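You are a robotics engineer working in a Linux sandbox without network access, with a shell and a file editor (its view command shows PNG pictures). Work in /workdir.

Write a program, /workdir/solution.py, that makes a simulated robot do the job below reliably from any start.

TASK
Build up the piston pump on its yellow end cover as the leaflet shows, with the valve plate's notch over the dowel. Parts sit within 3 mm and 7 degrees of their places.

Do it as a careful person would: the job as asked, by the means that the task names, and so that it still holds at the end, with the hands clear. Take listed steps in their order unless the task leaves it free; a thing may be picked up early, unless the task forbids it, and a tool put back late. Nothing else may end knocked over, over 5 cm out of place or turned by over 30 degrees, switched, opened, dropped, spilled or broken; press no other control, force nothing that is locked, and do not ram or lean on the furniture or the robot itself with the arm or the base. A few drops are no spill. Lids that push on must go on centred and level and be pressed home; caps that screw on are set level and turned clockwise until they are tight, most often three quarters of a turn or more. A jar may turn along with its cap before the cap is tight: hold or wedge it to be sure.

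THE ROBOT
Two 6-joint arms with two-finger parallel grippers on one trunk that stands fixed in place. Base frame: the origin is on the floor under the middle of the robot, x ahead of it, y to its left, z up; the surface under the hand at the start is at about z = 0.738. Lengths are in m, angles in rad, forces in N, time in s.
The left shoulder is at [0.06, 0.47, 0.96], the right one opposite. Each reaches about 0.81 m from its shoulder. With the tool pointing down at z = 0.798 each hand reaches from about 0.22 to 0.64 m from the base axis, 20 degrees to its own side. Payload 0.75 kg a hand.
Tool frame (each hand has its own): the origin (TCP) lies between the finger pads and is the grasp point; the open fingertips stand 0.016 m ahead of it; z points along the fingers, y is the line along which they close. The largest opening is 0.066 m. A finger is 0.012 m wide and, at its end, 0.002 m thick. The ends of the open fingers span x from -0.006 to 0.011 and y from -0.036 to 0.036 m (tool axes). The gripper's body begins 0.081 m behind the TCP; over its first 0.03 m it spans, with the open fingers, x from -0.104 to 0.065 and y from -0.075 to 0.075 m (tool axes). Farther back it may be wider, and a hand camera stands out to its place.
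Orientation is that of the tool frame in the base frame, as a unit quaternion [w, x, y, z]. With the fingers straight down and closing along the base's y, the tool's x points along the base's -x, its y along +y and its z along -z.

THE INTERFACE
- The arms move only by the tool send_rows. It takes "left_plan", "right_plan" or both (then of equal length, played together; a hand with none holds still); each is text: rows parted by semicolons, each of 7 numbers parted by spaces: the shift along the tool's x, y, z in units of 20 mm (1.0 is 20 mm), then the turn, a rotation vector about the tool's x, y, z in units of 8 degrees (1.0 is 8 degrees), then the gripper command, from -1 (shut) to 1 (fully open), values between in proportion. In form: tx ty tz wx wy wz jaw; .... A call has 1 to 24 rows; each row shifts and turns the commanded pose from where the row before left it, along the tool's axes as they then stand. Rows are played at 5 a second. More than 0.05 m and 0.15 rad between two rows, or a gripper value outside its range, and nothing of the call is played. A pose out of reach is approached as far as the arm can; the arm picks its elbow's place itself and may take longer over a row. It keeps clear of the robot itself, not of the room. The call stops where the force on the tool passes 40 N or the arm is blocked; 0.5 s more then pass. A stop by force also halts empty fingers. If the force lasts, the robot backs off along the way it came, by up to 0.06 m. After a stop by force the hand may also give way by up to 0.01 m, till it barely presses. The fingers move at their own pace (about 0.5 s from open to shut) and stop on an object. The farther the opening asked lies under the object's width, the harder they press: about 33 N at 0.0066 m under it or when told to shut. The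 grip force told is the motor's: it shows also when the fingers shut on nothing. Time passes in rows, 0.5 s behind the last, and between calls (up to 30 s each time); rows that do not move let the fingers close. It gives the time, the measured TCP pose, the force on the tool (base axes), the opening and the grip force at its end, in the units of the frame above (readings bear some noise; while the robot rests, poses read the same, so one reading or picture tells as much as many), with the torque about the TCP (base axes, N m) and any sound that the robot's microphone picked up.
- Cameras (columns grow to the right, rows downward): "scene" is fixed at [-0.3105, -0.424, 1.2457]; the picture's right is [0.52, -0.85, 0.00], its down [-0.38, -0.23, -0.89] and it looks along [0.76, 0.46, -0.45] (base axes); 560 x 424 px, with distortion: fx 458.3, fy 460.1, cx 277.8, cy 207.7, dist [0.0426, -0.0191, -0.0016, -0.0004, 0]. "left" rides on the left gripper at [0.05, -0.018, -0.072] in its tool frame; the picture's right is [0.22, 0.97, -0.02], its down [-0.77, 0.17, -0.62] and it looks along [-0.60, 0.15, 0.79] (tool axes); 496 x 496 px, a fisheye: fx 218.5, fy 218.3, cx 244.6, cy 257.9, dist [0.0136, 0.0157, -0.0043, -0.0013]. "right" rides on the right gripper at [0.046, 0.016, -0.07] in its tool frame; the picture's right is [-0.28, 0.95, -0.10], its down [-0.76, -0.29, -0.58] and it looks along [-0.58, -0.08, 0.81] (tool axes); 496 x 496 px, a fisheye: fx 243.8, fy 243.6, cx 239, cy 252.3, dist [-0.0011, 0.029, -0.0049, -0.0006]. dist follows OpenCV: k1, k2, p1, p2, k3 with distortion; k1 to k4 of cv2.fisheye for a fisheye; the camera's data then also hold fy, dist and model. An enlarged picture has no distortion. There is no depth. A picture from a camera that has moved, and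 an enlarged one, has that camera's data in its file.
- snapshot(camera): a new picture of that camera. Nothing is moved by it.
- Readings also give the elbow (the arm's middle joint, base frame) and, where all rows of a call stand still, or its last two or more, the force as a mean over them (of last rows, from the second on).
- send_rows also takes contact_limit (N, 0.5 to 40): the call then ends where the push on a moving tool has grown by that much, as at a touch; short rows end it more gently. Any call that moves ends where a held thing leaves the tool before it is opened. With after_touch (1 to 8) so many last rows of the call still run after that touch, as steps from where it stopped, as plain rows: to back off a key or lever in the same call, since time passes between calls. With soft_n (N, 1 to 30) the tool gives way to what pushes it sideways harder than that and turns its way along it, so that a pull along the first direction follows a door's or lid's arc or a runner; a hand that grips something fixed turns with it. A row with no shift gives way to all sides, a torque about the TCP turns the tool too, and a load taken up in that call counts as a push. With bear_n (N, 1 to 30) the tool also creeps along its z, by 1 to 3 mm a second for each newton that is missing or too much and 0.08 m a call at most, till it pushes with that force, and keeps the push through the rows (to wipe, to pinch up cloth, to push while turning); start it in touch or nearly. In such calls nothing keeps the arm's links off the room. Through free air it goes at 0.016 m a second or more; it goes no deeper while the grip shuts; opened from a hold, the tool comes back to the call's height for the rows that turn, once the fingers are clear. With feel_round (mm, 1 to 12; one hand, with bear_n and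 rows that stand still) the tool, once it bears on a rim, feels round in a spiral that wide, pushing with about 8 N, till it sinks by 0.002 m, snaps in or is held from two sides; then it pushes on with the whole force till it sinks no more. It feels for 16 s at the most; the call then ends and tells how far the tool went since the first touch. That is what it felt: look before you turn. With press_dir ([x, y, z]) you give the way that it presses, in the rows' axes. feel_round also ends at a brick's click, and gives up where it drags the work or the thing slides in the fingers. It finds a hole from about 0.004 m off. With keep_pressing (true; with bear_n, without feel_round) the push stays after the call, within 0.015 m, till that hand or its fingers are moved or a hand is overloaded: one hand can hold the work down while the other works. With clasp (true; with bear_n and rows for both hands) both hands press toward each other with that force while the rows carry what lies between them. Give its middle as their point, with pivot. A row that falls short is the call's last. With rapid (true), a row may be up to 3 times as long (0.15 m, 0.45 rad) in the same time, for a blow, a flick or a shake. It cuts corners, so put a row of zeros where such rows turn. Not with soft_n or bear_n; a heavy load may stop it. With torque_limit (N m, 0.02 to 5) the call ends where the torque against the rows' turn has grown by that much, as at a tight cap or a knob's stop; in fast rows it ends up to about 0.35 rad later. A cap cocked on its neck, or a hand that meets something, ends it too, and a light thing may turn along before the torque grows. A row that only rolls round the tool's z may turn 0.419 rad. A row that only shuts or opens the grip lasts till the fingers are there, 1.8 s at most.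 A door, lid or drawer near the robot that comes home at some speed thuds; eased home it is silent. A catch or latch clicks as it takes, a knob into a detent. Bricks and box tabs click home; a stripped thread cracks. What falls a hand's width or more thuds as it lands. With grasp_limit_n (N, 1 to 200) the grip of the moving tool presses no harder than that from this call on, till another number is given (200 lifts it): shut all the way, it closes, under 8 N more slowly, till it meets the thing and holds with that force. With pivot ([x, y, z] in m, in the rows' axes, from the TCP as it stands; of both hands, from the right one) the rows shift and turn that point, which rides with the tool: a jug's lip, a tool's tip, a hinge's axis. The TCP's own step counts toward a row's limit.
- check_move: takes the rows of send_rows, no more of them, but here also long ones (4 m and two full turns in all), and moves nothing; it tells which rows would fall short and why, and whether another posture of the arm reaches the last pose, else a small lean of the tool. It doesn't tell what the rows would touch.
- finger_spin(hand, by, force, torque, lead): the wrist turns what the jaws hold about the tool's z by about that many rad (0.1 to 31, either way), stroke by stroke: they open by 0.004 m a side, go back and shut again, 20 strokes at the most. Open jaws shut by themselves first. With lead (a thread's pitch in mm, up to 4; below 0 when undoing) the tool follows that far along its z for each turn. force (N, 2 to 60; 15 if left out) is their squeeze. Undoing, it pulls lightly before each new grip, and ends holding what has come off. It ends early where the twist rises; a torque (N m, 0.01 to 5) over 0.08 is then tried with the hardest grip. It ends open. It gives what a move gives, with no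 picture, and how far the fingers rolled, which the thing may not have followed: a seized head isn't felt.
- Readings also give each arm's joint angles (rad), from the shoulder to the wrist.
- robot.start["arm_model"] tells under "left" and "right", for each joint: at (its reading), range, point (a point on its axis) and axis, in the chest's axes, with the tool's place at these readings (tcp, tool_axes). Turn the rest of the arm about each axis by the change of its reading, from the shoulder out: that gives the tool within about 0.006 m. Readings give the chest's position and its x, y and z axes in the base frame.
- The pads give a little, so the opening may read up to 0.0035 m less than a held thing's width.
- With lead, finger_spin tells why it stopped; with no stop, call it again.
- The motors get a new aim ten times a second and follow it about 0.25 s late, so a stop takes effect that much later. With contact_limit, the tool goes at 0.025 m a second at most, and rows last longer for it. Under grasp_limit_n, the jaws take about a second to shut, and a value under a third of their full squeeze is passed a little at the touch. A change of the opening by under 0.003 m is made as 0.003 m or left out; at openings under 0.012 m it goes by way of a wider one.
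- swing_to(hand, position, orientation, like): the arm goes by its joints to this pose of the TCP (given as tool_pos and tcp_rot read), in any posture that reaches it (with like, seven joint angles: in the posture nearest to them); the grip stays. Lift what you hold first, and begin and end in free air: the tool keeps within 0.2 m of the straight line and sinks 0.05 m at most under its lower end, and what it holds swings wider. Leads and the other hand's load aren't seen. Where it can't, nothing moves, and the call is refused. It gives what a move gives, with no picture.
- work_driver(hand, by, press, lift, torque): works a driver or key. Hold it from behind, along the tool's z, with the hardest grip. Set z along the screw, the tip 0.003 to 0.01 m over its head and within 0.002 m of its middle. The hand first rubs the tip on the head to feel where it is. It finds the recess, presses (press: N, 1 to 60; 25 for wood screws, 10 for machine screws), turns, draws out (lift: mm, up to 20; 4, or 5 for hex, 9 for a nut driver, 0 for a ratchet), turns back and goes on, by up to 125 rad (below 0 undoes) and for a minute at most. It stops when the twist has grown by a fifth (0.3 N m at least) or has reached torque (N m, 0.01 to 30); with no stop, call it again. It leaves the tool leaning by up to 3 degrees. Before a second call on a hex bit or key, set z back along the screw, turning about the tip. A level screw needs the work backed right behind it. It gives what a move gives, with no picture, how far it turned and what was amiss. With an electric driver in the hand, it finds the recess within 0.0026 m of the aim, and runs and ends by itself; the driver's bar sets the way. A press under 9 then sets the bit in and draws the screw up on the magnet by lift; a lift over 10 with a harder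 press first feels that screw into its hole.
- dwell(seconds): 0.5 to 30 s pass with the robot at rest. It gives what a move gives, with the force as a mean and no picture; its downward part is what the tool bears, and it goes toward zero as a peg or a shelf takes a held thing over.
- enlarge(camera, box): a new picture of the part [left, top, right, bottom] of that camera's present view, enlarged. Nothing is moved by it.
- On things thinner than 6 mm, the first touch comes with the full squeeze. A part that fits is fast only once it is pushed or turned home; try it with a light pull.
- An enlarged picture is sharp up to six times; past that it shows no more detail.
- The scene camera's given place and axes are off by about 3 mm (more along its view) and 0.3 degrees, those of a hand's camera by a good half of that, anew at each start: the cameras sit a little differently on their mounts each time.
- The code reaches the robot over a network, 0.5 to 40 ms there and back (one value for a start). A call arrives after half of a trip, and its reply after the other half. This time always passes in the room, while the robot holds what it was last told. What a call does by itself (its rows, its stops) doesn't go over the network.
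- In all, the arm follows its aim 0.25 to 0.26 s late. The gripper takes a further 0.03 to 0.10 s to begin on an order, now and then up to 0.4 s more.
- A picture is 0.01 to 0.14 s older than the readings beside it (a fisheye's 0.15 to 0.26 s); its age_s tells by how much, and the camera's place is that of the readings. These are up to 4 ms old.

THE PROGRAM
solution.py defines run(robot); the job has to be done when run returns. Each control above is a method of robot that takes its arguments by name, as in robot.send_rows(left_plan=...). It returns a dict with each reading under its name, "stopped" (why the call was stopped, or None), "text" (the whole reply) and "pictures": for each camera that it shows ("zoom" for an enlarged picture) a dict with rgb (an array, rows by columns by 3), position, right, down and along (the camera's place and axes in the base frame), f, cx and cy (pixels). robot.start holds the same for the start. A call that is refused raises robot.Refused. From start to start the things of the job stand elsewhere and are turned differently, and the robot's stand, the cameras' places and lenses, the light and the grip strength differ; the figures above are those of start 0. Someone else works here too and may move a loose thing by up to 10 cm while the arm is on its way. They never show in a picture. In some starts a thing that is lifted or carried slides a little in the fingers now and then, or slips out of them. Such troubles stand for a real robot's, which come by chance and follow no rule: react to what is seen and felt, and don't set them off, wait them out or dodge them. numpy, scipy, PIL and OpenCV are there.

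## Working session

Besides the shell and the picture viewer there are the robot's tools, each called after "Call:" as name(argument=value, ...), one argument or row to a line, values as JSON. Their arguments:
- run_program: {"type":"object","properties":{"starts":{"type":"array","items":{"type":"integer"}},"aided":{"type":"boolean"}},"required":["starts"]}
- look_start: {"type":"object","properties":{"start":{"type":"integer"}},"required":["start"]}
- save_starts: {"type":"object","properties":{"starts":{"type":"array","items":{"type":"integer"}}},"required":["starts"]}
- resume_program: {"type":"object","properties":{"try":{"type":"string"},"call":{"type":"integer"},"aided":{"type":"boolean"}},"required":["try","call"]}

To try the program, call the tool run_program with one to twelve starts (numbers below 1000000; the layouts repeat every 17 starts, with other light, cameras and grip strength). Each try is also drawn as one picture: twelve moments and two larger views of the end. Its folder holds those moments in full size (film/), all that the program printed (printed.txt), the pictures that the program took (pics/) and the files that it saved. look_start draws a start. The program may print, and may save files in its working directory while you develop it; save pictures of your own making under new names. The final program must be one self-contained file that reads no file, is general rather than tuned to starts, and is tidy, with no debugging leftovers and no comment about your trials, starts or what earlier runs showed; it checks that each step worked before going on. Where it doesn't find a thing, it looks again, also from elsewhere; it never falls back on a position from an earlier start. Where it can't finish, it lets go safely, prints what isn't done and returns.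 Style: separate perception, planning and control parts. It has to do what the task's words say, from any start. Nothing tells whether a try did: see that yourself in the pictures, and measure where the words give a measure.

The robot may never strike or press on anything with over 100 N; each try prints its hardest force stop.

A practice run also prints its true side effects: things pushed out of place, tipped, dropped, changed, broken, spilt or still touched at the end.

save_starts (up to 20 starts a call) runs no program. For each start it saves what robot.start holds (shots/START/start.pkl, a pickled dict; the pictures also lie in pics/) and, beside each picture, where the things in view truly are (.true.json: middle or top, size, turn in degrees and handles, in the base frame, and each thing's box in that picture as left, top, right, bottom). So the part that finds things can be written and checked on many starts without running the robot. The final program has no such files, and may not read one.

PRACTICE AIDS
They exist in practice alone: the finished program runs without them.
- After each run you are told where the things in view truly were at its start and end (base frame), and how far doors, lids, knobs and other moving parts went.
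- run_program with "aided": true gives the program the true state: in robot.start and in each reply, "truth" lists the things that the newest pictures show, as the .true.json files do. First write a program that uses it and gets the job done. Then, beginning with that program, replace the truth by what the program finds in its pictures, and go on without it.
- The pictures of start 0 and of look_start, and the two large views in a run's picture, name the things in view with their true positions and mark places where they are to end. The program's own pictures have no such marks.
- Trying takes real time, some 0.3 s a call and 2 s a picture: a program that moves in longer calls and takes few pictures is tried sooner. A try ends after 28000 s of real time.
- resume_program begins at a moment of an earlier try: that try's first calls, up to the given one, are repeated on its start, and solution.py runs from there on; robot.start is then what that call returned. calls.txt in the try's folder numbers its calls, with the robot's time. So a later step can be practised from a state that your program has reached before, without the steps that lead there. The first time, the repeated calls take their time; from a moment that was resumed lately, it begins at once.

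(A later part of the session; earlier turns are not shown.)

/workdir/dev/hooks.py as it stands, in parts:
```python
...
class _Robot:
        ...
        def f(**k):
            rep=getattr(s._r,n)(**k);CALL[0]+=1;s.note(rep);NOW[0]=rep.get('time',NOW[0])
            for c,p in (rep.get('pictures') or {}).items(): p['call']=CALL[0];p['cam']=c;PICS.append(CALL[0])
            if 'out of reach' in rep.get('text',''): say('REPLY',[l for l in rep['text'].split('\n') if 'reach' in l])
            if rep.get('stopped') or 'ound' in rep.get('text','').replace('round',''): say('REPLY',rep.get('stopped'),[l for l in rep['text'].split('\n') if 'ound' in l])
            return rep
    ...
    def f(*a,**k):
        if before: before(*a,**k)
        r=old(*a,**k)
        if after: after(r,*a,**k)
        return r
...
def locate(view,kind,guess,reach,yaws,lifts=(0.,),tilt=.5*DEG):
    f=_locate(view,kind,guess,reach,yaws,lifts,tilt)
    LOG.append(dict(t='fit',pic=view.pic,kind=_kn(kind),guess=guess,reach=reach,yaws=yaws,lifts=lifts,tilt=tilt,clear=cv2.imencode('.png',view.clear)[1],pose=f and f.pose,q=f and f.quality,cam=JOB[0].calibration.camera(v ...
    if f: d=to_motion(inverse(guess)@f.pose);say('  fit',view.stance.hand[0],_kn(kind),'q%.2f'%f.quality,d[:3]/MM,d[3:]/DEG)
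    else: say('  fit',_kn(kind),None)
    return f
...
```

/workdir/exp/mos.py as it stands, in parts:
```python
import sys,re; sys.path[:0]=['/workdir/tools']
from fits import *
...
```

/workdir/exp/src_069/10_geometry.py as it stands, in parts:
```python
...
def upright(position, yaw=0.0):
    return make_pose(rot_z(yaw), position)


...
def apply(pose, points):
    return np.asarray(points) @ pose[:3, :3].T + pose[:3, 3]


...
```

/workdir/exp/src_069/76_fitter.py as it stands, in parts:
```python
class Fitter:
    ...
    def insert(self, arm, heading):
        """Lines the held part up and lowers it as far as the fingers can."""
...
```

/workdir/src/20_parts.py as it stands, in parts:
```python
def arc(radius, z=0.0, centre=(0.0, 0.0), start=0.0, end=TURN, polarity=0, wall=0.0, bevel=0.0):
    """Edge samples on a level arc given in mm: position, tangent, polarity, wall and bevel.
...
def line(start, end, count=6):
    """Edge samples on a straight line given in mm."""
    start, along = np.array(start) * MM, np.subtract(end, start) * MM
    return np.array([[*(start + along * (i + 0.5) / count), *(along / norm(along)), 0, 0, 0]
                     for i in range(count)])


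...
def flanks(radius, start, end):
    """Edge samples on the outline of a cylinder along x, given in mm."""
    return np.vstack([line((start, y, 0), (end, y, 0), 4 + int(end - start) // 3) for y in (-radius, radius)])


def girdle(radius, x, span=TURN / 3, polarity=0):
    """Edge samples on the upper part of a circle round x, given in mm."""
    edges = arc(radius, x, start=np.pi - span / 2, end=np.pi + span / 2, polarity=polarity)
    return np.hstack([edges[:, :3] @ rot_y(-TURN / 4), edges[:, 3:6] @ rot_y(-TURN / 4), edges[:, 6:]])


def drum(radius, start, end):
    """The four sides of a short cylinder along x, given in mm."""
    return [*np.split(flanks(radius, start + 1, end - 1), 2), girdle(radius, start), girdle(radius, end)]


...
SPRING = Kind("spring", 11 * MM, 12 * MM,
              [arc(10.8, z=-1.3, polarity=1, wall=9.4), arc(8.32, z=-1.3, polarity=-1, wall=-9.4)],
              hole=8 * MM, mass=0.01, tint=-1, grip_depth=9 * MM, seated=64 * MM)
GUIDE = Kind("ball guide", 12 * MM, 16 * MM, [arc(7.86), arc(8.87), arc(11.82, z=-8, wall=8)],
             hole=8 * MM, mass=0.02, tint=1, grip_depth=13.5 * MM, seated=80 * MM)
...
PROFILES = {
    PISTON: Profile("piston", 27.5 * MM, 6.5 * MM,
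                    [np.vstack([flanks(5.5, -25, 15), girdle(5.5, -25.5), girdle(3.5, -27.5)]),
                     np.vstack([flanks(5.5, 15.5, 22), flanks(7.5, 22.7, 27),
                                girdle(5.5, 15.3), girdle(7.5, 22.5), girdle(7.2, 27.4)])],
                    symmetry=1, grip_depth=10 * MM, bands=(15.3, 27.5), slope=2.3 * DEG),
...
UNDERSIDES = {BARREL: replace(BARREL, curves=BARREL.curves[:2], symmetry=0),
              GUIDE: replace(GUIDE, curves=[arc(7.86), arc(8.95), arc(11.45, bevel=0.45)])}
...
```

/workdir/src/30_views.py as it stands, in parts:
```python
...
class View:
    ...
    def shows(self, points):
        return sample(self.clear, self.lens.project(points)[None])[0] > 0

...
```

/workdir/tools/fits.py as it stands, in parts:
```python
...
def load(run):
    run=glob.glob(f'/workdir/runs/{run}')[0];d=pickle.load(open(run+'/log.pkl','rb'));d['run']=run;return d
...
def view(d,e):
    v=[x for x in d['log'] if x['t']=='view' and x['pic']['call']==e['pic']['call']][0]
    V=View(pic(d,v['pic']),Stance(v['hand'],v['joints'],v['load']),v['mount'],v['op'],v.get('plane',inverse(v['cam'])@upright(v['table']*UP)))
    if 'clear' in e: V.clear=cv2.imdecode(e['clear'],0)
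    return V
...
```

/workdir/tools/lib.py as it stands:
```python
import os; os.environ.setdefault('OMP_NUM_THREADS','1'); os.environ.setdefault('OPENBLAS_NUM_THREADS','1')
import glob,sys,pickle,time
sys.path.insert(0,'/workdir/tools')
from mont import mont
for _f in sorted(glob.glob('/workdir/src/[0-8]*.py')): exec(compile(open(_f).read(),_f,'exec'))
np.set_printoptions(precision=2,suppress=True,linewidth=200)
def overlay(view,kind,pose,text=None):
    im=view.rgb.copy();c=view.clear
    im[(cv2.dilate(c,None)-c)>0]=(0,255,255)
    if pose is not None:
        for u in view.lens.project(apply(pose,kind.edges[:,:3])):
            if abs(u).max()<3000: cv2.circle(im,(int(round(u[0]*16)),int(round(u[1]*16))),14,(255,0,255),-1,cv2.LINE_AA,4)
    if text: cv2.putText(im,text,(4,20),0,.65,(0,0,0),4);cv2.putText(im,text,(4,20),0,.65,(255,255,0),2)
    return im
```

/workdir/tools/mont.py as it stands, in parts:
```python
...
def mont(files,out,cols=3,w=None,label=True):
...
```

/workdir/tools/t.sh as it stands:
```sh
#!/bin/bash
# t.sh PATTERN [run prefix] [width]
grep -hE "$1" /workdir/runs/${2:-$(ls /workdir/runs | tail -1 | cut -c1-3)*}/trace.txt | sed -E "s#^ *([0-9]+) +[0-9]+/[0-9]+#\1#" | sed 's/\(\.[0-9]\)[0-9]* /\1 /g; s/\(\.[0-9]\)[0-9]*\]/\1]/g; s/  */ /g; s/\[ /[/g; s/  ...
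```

View /workdir/v/a.png

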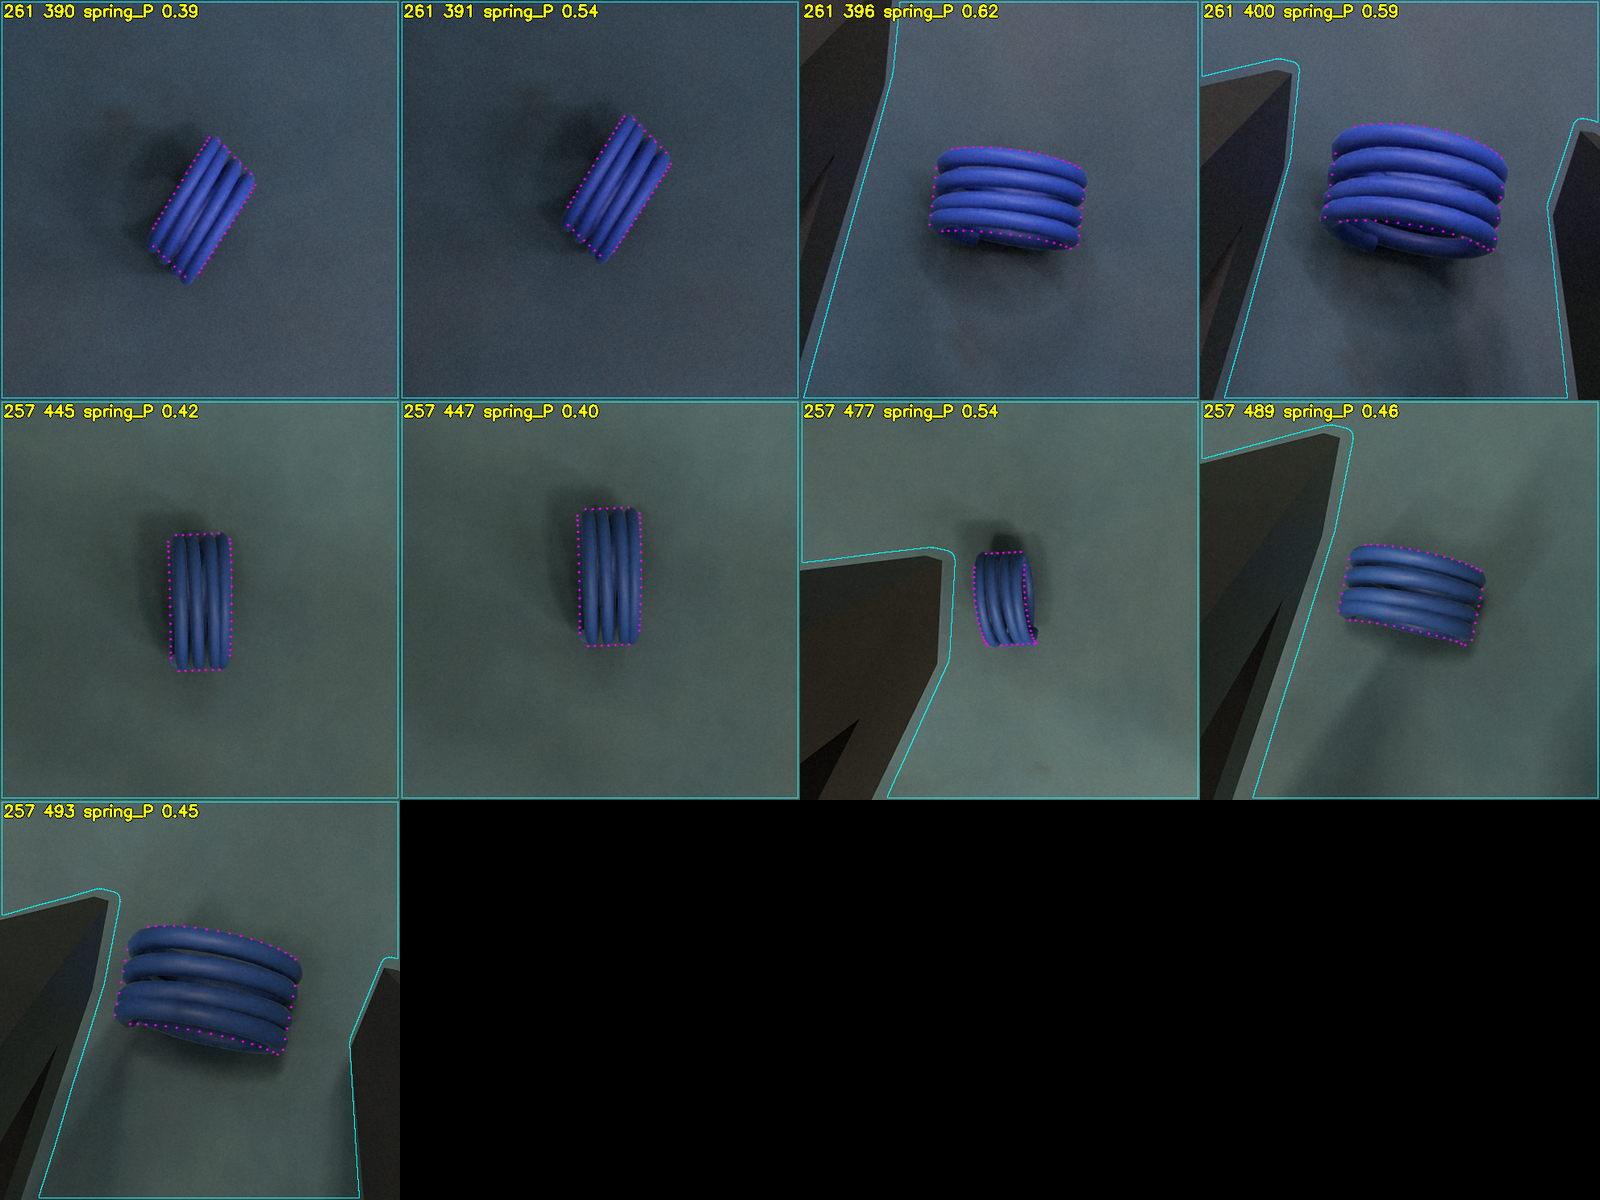

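```bash
cd /workdir; python3 tools/fits.py 070_start260,070_start257 "k=='cylinder barrel_P'"; tools/t.sh "PICK|SETDOWN|LYING|LOSE|REFIND|TROUBLE|REPLY|HELD|LOWER|_P|_U| open 0" '070_start257' 140 | sed '/PICK ball/,$d' | cut -c1-110
```

```text
11
128 PICK cylinder barrel [436.6 316.6 793.4] left lean 33 head 43 -> 60 cost 0.1 real 160 cpu 12
143 LOWER 0.8 f 2.6 -> 2.3
145 open 0.0 -> 57.6
148 SETDOWN left cylinder barrel [341. 459.0 768.0]
154 HELD cylinder barrel True [0.4 0.8 0.3] [-0.8 -0.1 0.7] tilt 88.5 M 0.06
162 LOWER 2.5 f -3.5 -> 8.6
164 PICK cylinder barrel [318.9 420.7 769.3] left lean -57 head 60 -> 127 cost 0.4 real 227 cpu 13
170 fit l cylinder barrel_P q0.8 [-3.2 0.3 1.3] [-0.0 -2.6 -0.0]
170 LYING cylinder barrel True [321.5 423.9 768.7] [-0.5 -0.8 0.]
173 fit l cylinder barrel_P q0.9 [0.6 -0.3 0.9] [-0.4 -0.8 -0.1]
173 LYING cylinder barrel True [321.1 423.8 768.6] [-0.5 -0.8 0.]
180 LOWER 0.8 f 3.1 -> 1.7
182 open 0.0 -> 57.6
185 SETDOWN left cylinder barrel [630. 280. 783.5]
189 HELD cylinder barrel False [0. 0. 0.] [0. 0. 0.] tilt 0.1 M 0.19
197 LOWER 1.3 f -2.4 -> 3.4
199 LOSE cylinder barrel [630.7 278.7 783.6] [-0.0 0.0 1.]
206 fit l cylinder barrel_U q1.0 [1.2 0.2 -6.3] [-3.5 0.6 0.]
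206 REFIND cylinder barrel (array([-1., 3., -3.]), np.float64(1.0), 'inv', True)
206 PICK cylinder barrel [629.3 281.3 780.2] left lean 33 head 17 -> 60 cost 0.1 real 300 cpu 17
211 fit l cylinder barrel_U q0.9 [0.7 0.0 0.4] [-0.6 -1.6 -0.0]
216 fit l cylinder barrel_U q0.9 [0.0 -0.1 0.3] [1.6 0.3 -0.1]
222 LOWER 0.7 f 1.4 -> 2.4
224 open 0.0 -> 57.5
227 SETDOWN left cylinder barrel [341. 459.0 768.5]
232 HELD cylinder barrel False [0. 0. 0.] [0. 0. 0.] tilt 90.4 M 0.08
239 LOWER 3.4 f -3.4 -> 7.6
241 LOSE cylinder barrel [319.9 421.2 770.7] [-0.5 -0.8 0.0]
247 fit l cylinder barrel_P q0.8 [-3.0 0.3 1.7] [-0.1 -2.0 -2.1]
247 LYING cylinder barrel True [342.3 462.9 768.7] [0.5 0.8 0.]
247 REFIND cylinder barrel (array([22., 42., -2.]), np.float64(-1.0), 'inv', False)
247 PICK cylinder barrel [342.3 462.9 768.7] left lean -51 head -120 -> -82 cost 0.4 real 376 cpu 22
254 fit l cylinder barrel_P q0.8 [-0.2 0.3 0.6] [0.1 -2.0 -0.9]
254 LYING cylinder barrel True [341.7 462.0 768.7] [0.5 0.8 0.]
257 fit l cylinder barrel_P q0.8 [0.8 -0.1 0.7] [0.4 -2.1 -0.0]
257 LYING cylinder barrel True [341.8 462.0 768.7] [0.5 0.8 0.]
266 LOWER -1.2 f 2.2 -> 1.7
268 open 0.0 -> 57.5
271 SETDOWN left cylinder barrel [290. 440. 783.6]
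276 HELD cylinder barrel False [0. 0. 0.] [0. 0. 0.] tilt 0.2 M 0.12
283 LOWER 2.6 f -3.0 -> 13.3
285 LOSE cylinder barrel [289.8 440.6 785.0] [0. -0.0 1.]
292 fit l cylinder barrel_U q1.0 [1.0 -0.1 -4.8] [-0.1 -0.0 -0.]
292 REFIND cylinder barrel (array([2., -3., -2.]), np.float64(1.0), 'inv', True)
```

View /workdir/v/a.png

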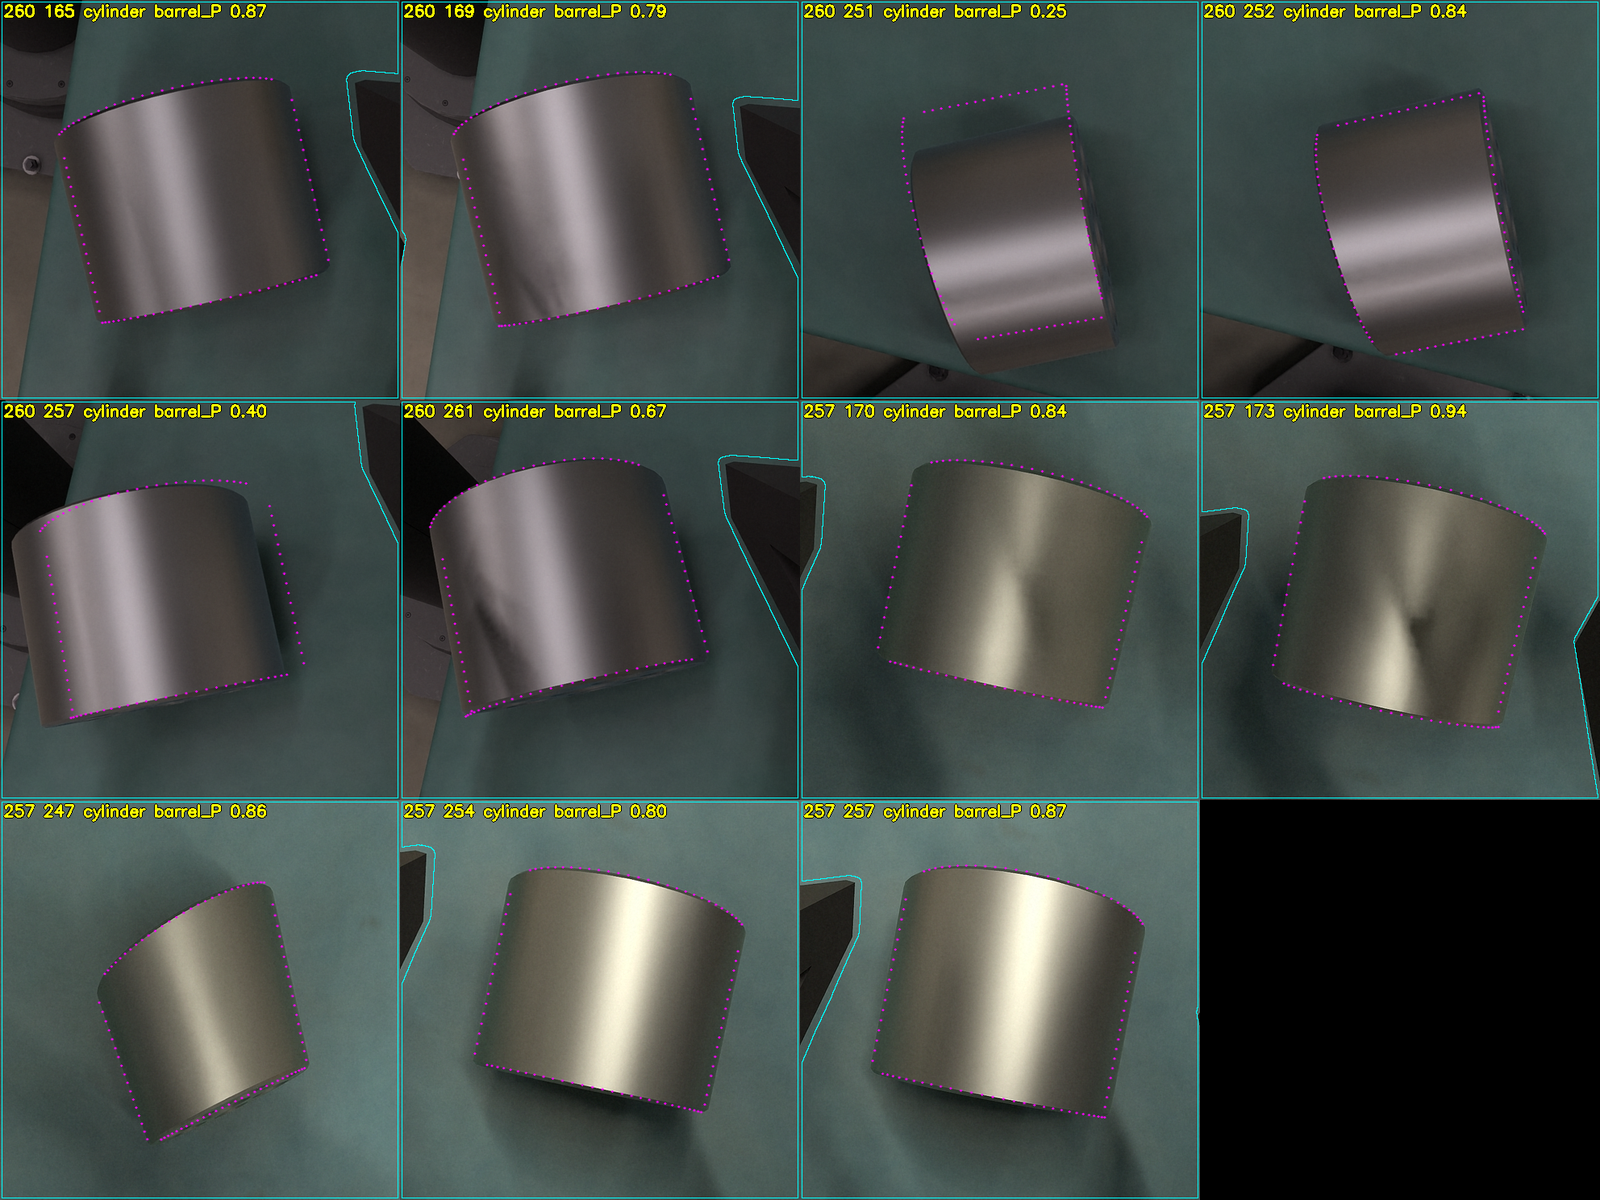

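```bash
cd /workdir; cat > tools/tune1.py <<'E'
import sys;sys.path.insert(0,'/workdir/tools')
from fits import *
D={r:load('070_start%d'%r) for r in (257,260,261)}
def ents(k): return [(r,d,e) for r,d in D.items() for e in d['log'] if e['t']=='fit' and e['kind']==k]
U=[(r,e,view(d,e)) for r,d,e in ents('ball guide_U') if (e['q'] or 0)>.5]
for name,K in dict(old=UNDERSIDES[GUIDE],a=replace(GUIDE,curves=[arc(7.9,z=-1),arc(8.95),arc(11.45,bevel=.45)]),b=replace(GUIDE,curves=[arc(7.9,z=-1.5),arc(8.95),arc(11.45,bevel=.45)]),c=replace(GUIDE,curves=[arc(7.9,z=-2),arc(8.95),arc(11.45,bevel=.45)]),d=replace(GUIDE,curves=[arc(8.95),arc(11.45,bevel=.45)]),e=replace(GUIDE,curves=[arc(8.95,bevel=-1.05),arc(11.45,bevel=.45)]),up=GUIDE).items():
    print(name,len(K.edges),*['%.2f'%locate(v,K,e['guess'],e['reach'],e['yaws'],e['lifts'],e['tilt']).quality for r,e,v in U])
P=[(r,e,view(d,e)) for r,d,e in ents('ball guide_P')]
print([(r,e['pic']['call']) for r,e,v in P])
G=PROFILES[GUIDE];ims=[]
for name,K in dict(old=G,a=replace(G,curves=[*drum(11.85,-7.8,-.2),*np.split(flanks(9.85,.7,4.5),2),girdle(8.9,7.9)]),b=replace(G,curves=[*np.split(flanks(11.85,-7,-.6),2),girdle(11.7,-7.8),girdle(11.85,0),flanks(9.7,.7,4.5),girdle(8.9,7.9)])).items():
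  for half in (0,np.pi):
    F=[locate(v,K,e['guess']@upright((0,0,0),half),e['reach'],e['yaws'],e['lifts'],e['tilt']) for r,e,v in P]
    print(name,*['%.2f'%(f.quality if f else 0) for f in F])
    if name=='b' and half: ims=[overlay(v,K,f.pose,'%.2f'%f.quality) for (r,e,v),f in zip(P,F) if f and len(e['yaws'])<30]
mont(ims,'/workdir/v/a.png',3,500)
P=[(r,e,view(d,e)) for r,d,e in ents('spring_P')]
print([(r,e['pic']['call']) for r,e,v in P])
S=PROFILES[SPRING]
for name,K in dict(old=S,a=replace(S,curves=[np.vstack(drum(10.8,-5.8,5.8))]),b=replace(S,curves=[np.vstack([flanks(10.6,-4.8,4.8),girdle(9.6,-5.9),girdle(9.6,5.9)])]),c=replace(S,curves=[np.vstack(drum(10.5,-5.6,5.6))]),d=replace(S,curves=[np.vstack(drum(10.5,-5.4,5.4))])).items():
    F=[locate(v,K,e['guess'],e['reach'],e['yaws'],e['lifts'],e['tilt']) for r,e,v in P]
    print(name,*['%.2f'%(f.quality if f else 0) for f in F])
E
python3 tools/tune1.py
```

```text
old 140 0.95 1.00 1.00 1.00 0.85 0.67 0.70 0.94 0.95 0.70 0.77
a 140 1.00 1.00 1.00 1.00 1.00 1.00 1.00 0.93 1.00 1.00 1.00
b 140 1.00 1.00 1.00 1.00 1.00 1.00 1.00 0.93 1.00 1.00 1.00
c 140 0.92 1.00 0.90 0.87 0.82 0.79 0.77 0.93 0.85 0.77 0.77
d 101 1.00 1.00 1.00 1.00 1.00 1.00 1.00 0.92 1.00 1.00 1.00
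e 101 1.00 1.00 1.00 1.00 1.00 1.00 1.00 1.00 1.00 1.00 1.00
up 142 0.52 0.57 0.41 0.57 0.49 0.61 0.61 0.46 0.39 0.66 0.70
[(257, 337), (257, 341), (257, 452), (257, 453), (257, 454), (257, 455), (257, 456), (257, 457), (257, 458), (257, 459), (257, 466), (257, 467), (257, 468), (257, 469), (257, 470), (257, 471), (257, 472), (257, 473), (257, 478), (257, 479), (257, 480), (257, 481), (257, 482), (257, 483), (257, 484), (257, 485), (257, 530), (257, 531), (257, 532), (257, 533), (257, 534), (257, 535), (257, 536), (257, 537), (260, 336), (260, 340), (260, 427), (261, 285), (261, 290)]
old 0.54 0.68 0.37 0.17 0.26 0.23 0.18 0.20 0.30 0.17 0.00 0.27 0.34 0.47 0.00 0.37 0.11 0.15 0.35 0.18 0.43 0.21 0.29 0.45 0.27 0.38 0.23 0.43 0.24 0.29 0.23 0.22 0.38 0.90 0.60 0.51 0.69 0.80 0.57
old 0.73 0.79 0.37 0.17 0.26 0.23 0.18 0.20 0.30 0.17 0.00 0.27 0.34 0.47 0.00 0.37 0.11 0.15 0.35 0.18 0.43 0.21 0.29 0.45 0.27 0.38 0.23 0.43 0.24 0.29 0.23 0.22 0.38 0.90 0.74 0.71 0.69 0.85 0.46
a 0.32 0.44 0.35 0.14 0.22 0.15 0.22 0.31 0.31 0.20 0.00 0.27 0.29 0.10 0.00 0.22 0.29 0.22 0.24 0.31 0.41 0.28 0.20 0.22 0.17 0.33 0.18 0.26 0.18 0.14 0.15 0.18 0.30 0.92 0.55 0.50 0.66 0.79 0.50
a 0.77 0.77 0.35 0.14 0.22 0.15 0.22 0.31 0.31 0.20 0.00 0.27 0.29 0.10 0.00 0.22 0.29 0.22 0.24 0.31 0.41 0.28 0.20 0.22 0.17 0.33 0.18 0.26 0.18 0.14 0.15 0.18 0.30 0.92 0.74 0.71 0.66 0.85 0.77
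b 0.34 0.52 0.15 0.13 0.13 0.08 0.14 0.24 0.21 0.08 0.00 0.33 0.33 0.10 0.00 0.33 0.00 0.21 0.11 0.21 0.15 0.11 0.19 0.20 0.19 0.22 0.16 0.25 0.20 0.09 0.19 0.18 0.18 0.77 0.36 0.26 0.56 0.43 0.35
b 0.67 0.80 0.15 0.13 0.13 0.08 0.14 0.24 0.21 0.08 0.00 0.33 0.33 0.10 0.00 0.33 0.00 0.21 0.11 0.21 0.15 0.11 0.19 0.20 0.19 0.22 0.16 0.25 0.20 0.09 0.19 0.18 0.18 0.77 0.74 0.74 0.56 0.65 0.39
[(257, 445), (257, 446), (257, 447), (257, 448), (257, 449), (257, 450), (257, 451), (257, 464), (257, 465), (257, 477), (257, 489), (257, 493), (261, 390), (261, 391), (261, 396), (261, 400)]
old 0.42 0.06 0.40 0.24 0.34 0.31 0.07 0.33 0.14 0.54 0.46 0.45 0.39 0.54 0.62 0.59
a 0.69 0.12 0.67 0.24 0.32 0.26 0.15 0.52 0.27 0.67 0.62 0.60 0.77 0.79 0.71 0.75
b 0.64 0.35 0.73 0.31 0.44 0.30 0.33 0.57 0.25 0.61 0.66 0.66 0.75 0.77 0.59 0.68
c 0.60 0.15 0.71 0.32 0.29 0.26 0.12 0.56 0.25 0.65 0.67 0.75 0.81 0.77 0.71 0.71
d 0.78 0.13 0.78 0.33 0.43 0.30 0.13 0.63 0.46 0.67 0.80 0.80 0.83 0.85 0.87 0.89
```

View /workdir/v/a.png

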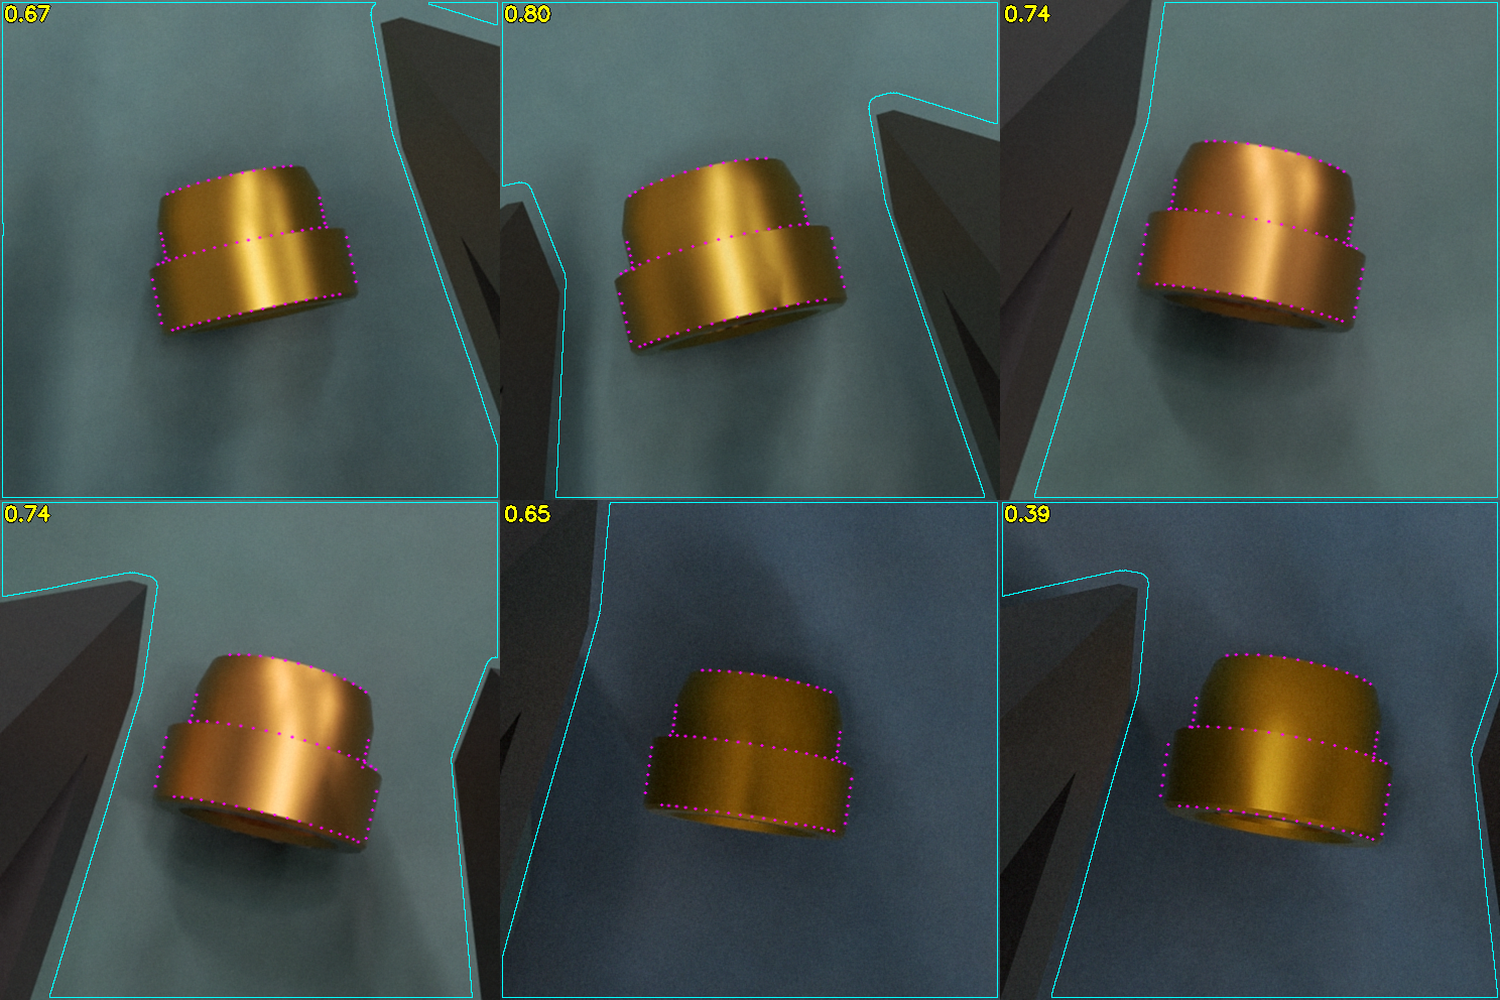

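```bash
cd /workdir; cat > tools/tune1.py <<'E'
import sys;sys.path.insert(0,'/workdir/tools')
from fits import *
D={r:load('070_start%d'%r) for r in (257,260,261)}
def ents(k): return [(r,d,e) for r,d in D.items() for e in d['log'] if e['t']=='fit' and e['kind']==k]
P=[(r,e,view(d,e)) for r,d,e in ents('ball guide_P')]
G=PROFILES[GUIDE];ims=[]
def sides(*steps): return [np.vstack([line((a,s*r,0),(b,s*r,0),12) for r,a,b in steps]) for s in (-1,1)]
for name,K in dict(a=replace(G,curves=[*sides((11.9,-7,-.8),(9.9,.8,4.5)),girdle(11.8,-7.7),girdle(11.9,-.1),girdle(8.9,7.9)]),
   b=replace(G,curves=[*sides((11.9,-7,-.8),(9.9,.8,4.5)),np.vstack([girdle(11.8,-7.7),girdle(11.9,-.1),girdle(8.9,7.9)])]),
   c=replace(G,curves=[*sides((11.8,-7,-.8),(9.8,.8,4.5)),np.vstack([girdle(11.8,-7.5),girdle(11.8,0),girdle(8.9,8)])])).items():
  for half in (0,np.pi):
    F=[locate(v,K,e['guess']@upright((0,0,0),half),e['reach'],e['yaws'],e['lifts'],e['tilt']) for r,e,v in P]
    print(name,*['%.2f'%(f.quality if f else 0) for f in F])
    if name=='b' and half: ims=[overlay(v,K,f.pose,'%d %.2f %.2f'%(e['pic']['call'],f.quality,v.shows(apply(f.pose,K.edges[:,:3])).mean())) for (r,e,v),f in zip(P,F) if f and (len(e['yaws'])<30 or f.quality>.4)]
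mont(ims,'/workdir/v/a.png',4,400)
E
python3 tools/tune1.py; tools/t.sh "LYING|REFIND|PICK" '070_start257' 140 | grep -v False | tail -8
```

```text
a 0.40 0.70 0.62 0.10 0.16 0.07 0.15 0.36 0.55 0.12 0.41 0.42 0.11 0.14 0.00 0.00 0.00 0.25 0.22 0.84 0.75 0.18 0.00 0.22 0.13 0.17 0.21 0.12 0.17 0.16 0.16 0.12 0.19 0.80 0.40 0.28 0.59 0.65 0.53
a 0.78 0.78 0.62 0.10 0.16 0.07 0.15 0.36 0.55 0.12 0.41 0.42 0.11 0.14 0.00 0.00 0.00 0.25 0.22 0.84 0.75 0.18 0.00 0.22 0.13 0.17 0.21 0.12 0.17 0.16 0.16 0.12 0.19 0.80 0.73 0.72 0.59 0.86 0.80
b 0.48 0.76 0.62 0.17 0.16 0.11 0.21 0.32 0.55 0.12 0.41 0.42 0.13 0.18 0.00 0.00 0.00 0.25 0.27 0.54 0.55 0.18 0.00 0.22 0.13 0.17 0.21 0.12 0.18 0.18 0.22 0.14 0.19 0.80 0.47 0.45 0.33 0.65 0.53
b 0.90 0.90 0.62 0.17 0.16 0.11 0.21 0.32 0.55 0.12 0.41 0.42 0.13 0.18 0.00 0.00 0.00 0.25 0.27 0.54 0.55 0.18 0.00 0.22 0.13 0.17 0.21 0.12 0.18 0.18 0.22 0.14 0.19 0.80 0.83 0.82 0.33 0.91 0.89
c 0.44 0.75 0.66 0.18 0.15 0.15 0.26 0.48 0.27 0.09 0.55 0.32 0.25 0.20 0.00 0.40 0.00 0.26 0.31 0.54 0.50 0.17 0.00 0.22 0.21 0.11 0.29 0.17 0.09 0.24 0.14 0.20 0.24 0.90 0.64 0.52 0.36 0.62 0.47
c 0.88 0.90 0.66 0.18 0.15 0.15 0.26 0.48 0.27 0.09 0.55 0.32 0.25 0.20 0.00 0.40 0.00 0.26 0.31 0.54 0.50 0.17 0.00 0.22 0.21 0.11 0.29 0.17 0.09 0.24 0.14 0.20 0.24 0.90 0.83 0.83 0.36 0.85 0.86
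377 REFIND ball guide (array([0., 1., -2.]), np.float64(1.0), 'inv', True)
377 PICK ball guide [350.9 -158.6 753.5] right lean 39 head -68 -> -60 cost 1.7 real 589 cpu 30
401 PICK spring [607.5 109.1 751.9] left lean 39 head -8 -> 120 cost 1.4 real 627 cpu 32
477 LYING spring True [437. 436.8 748.7] [0.5 -0.8 0.]
485 PICK spring [437. 436.8 748.7] left lean -51 head 121 -> 34 cost 3.7 real 751 cpu 50
489 LYING spring True [437.5 437.5 748.7] [0.5 -0.8 0.]
493 LYING spring True [437.2 437.7 748.7] [0.5 -0.8 0.]
537 LYING ball guide True [330.6 -99.1 749.8] [-0.6 0.8 -0.]
```

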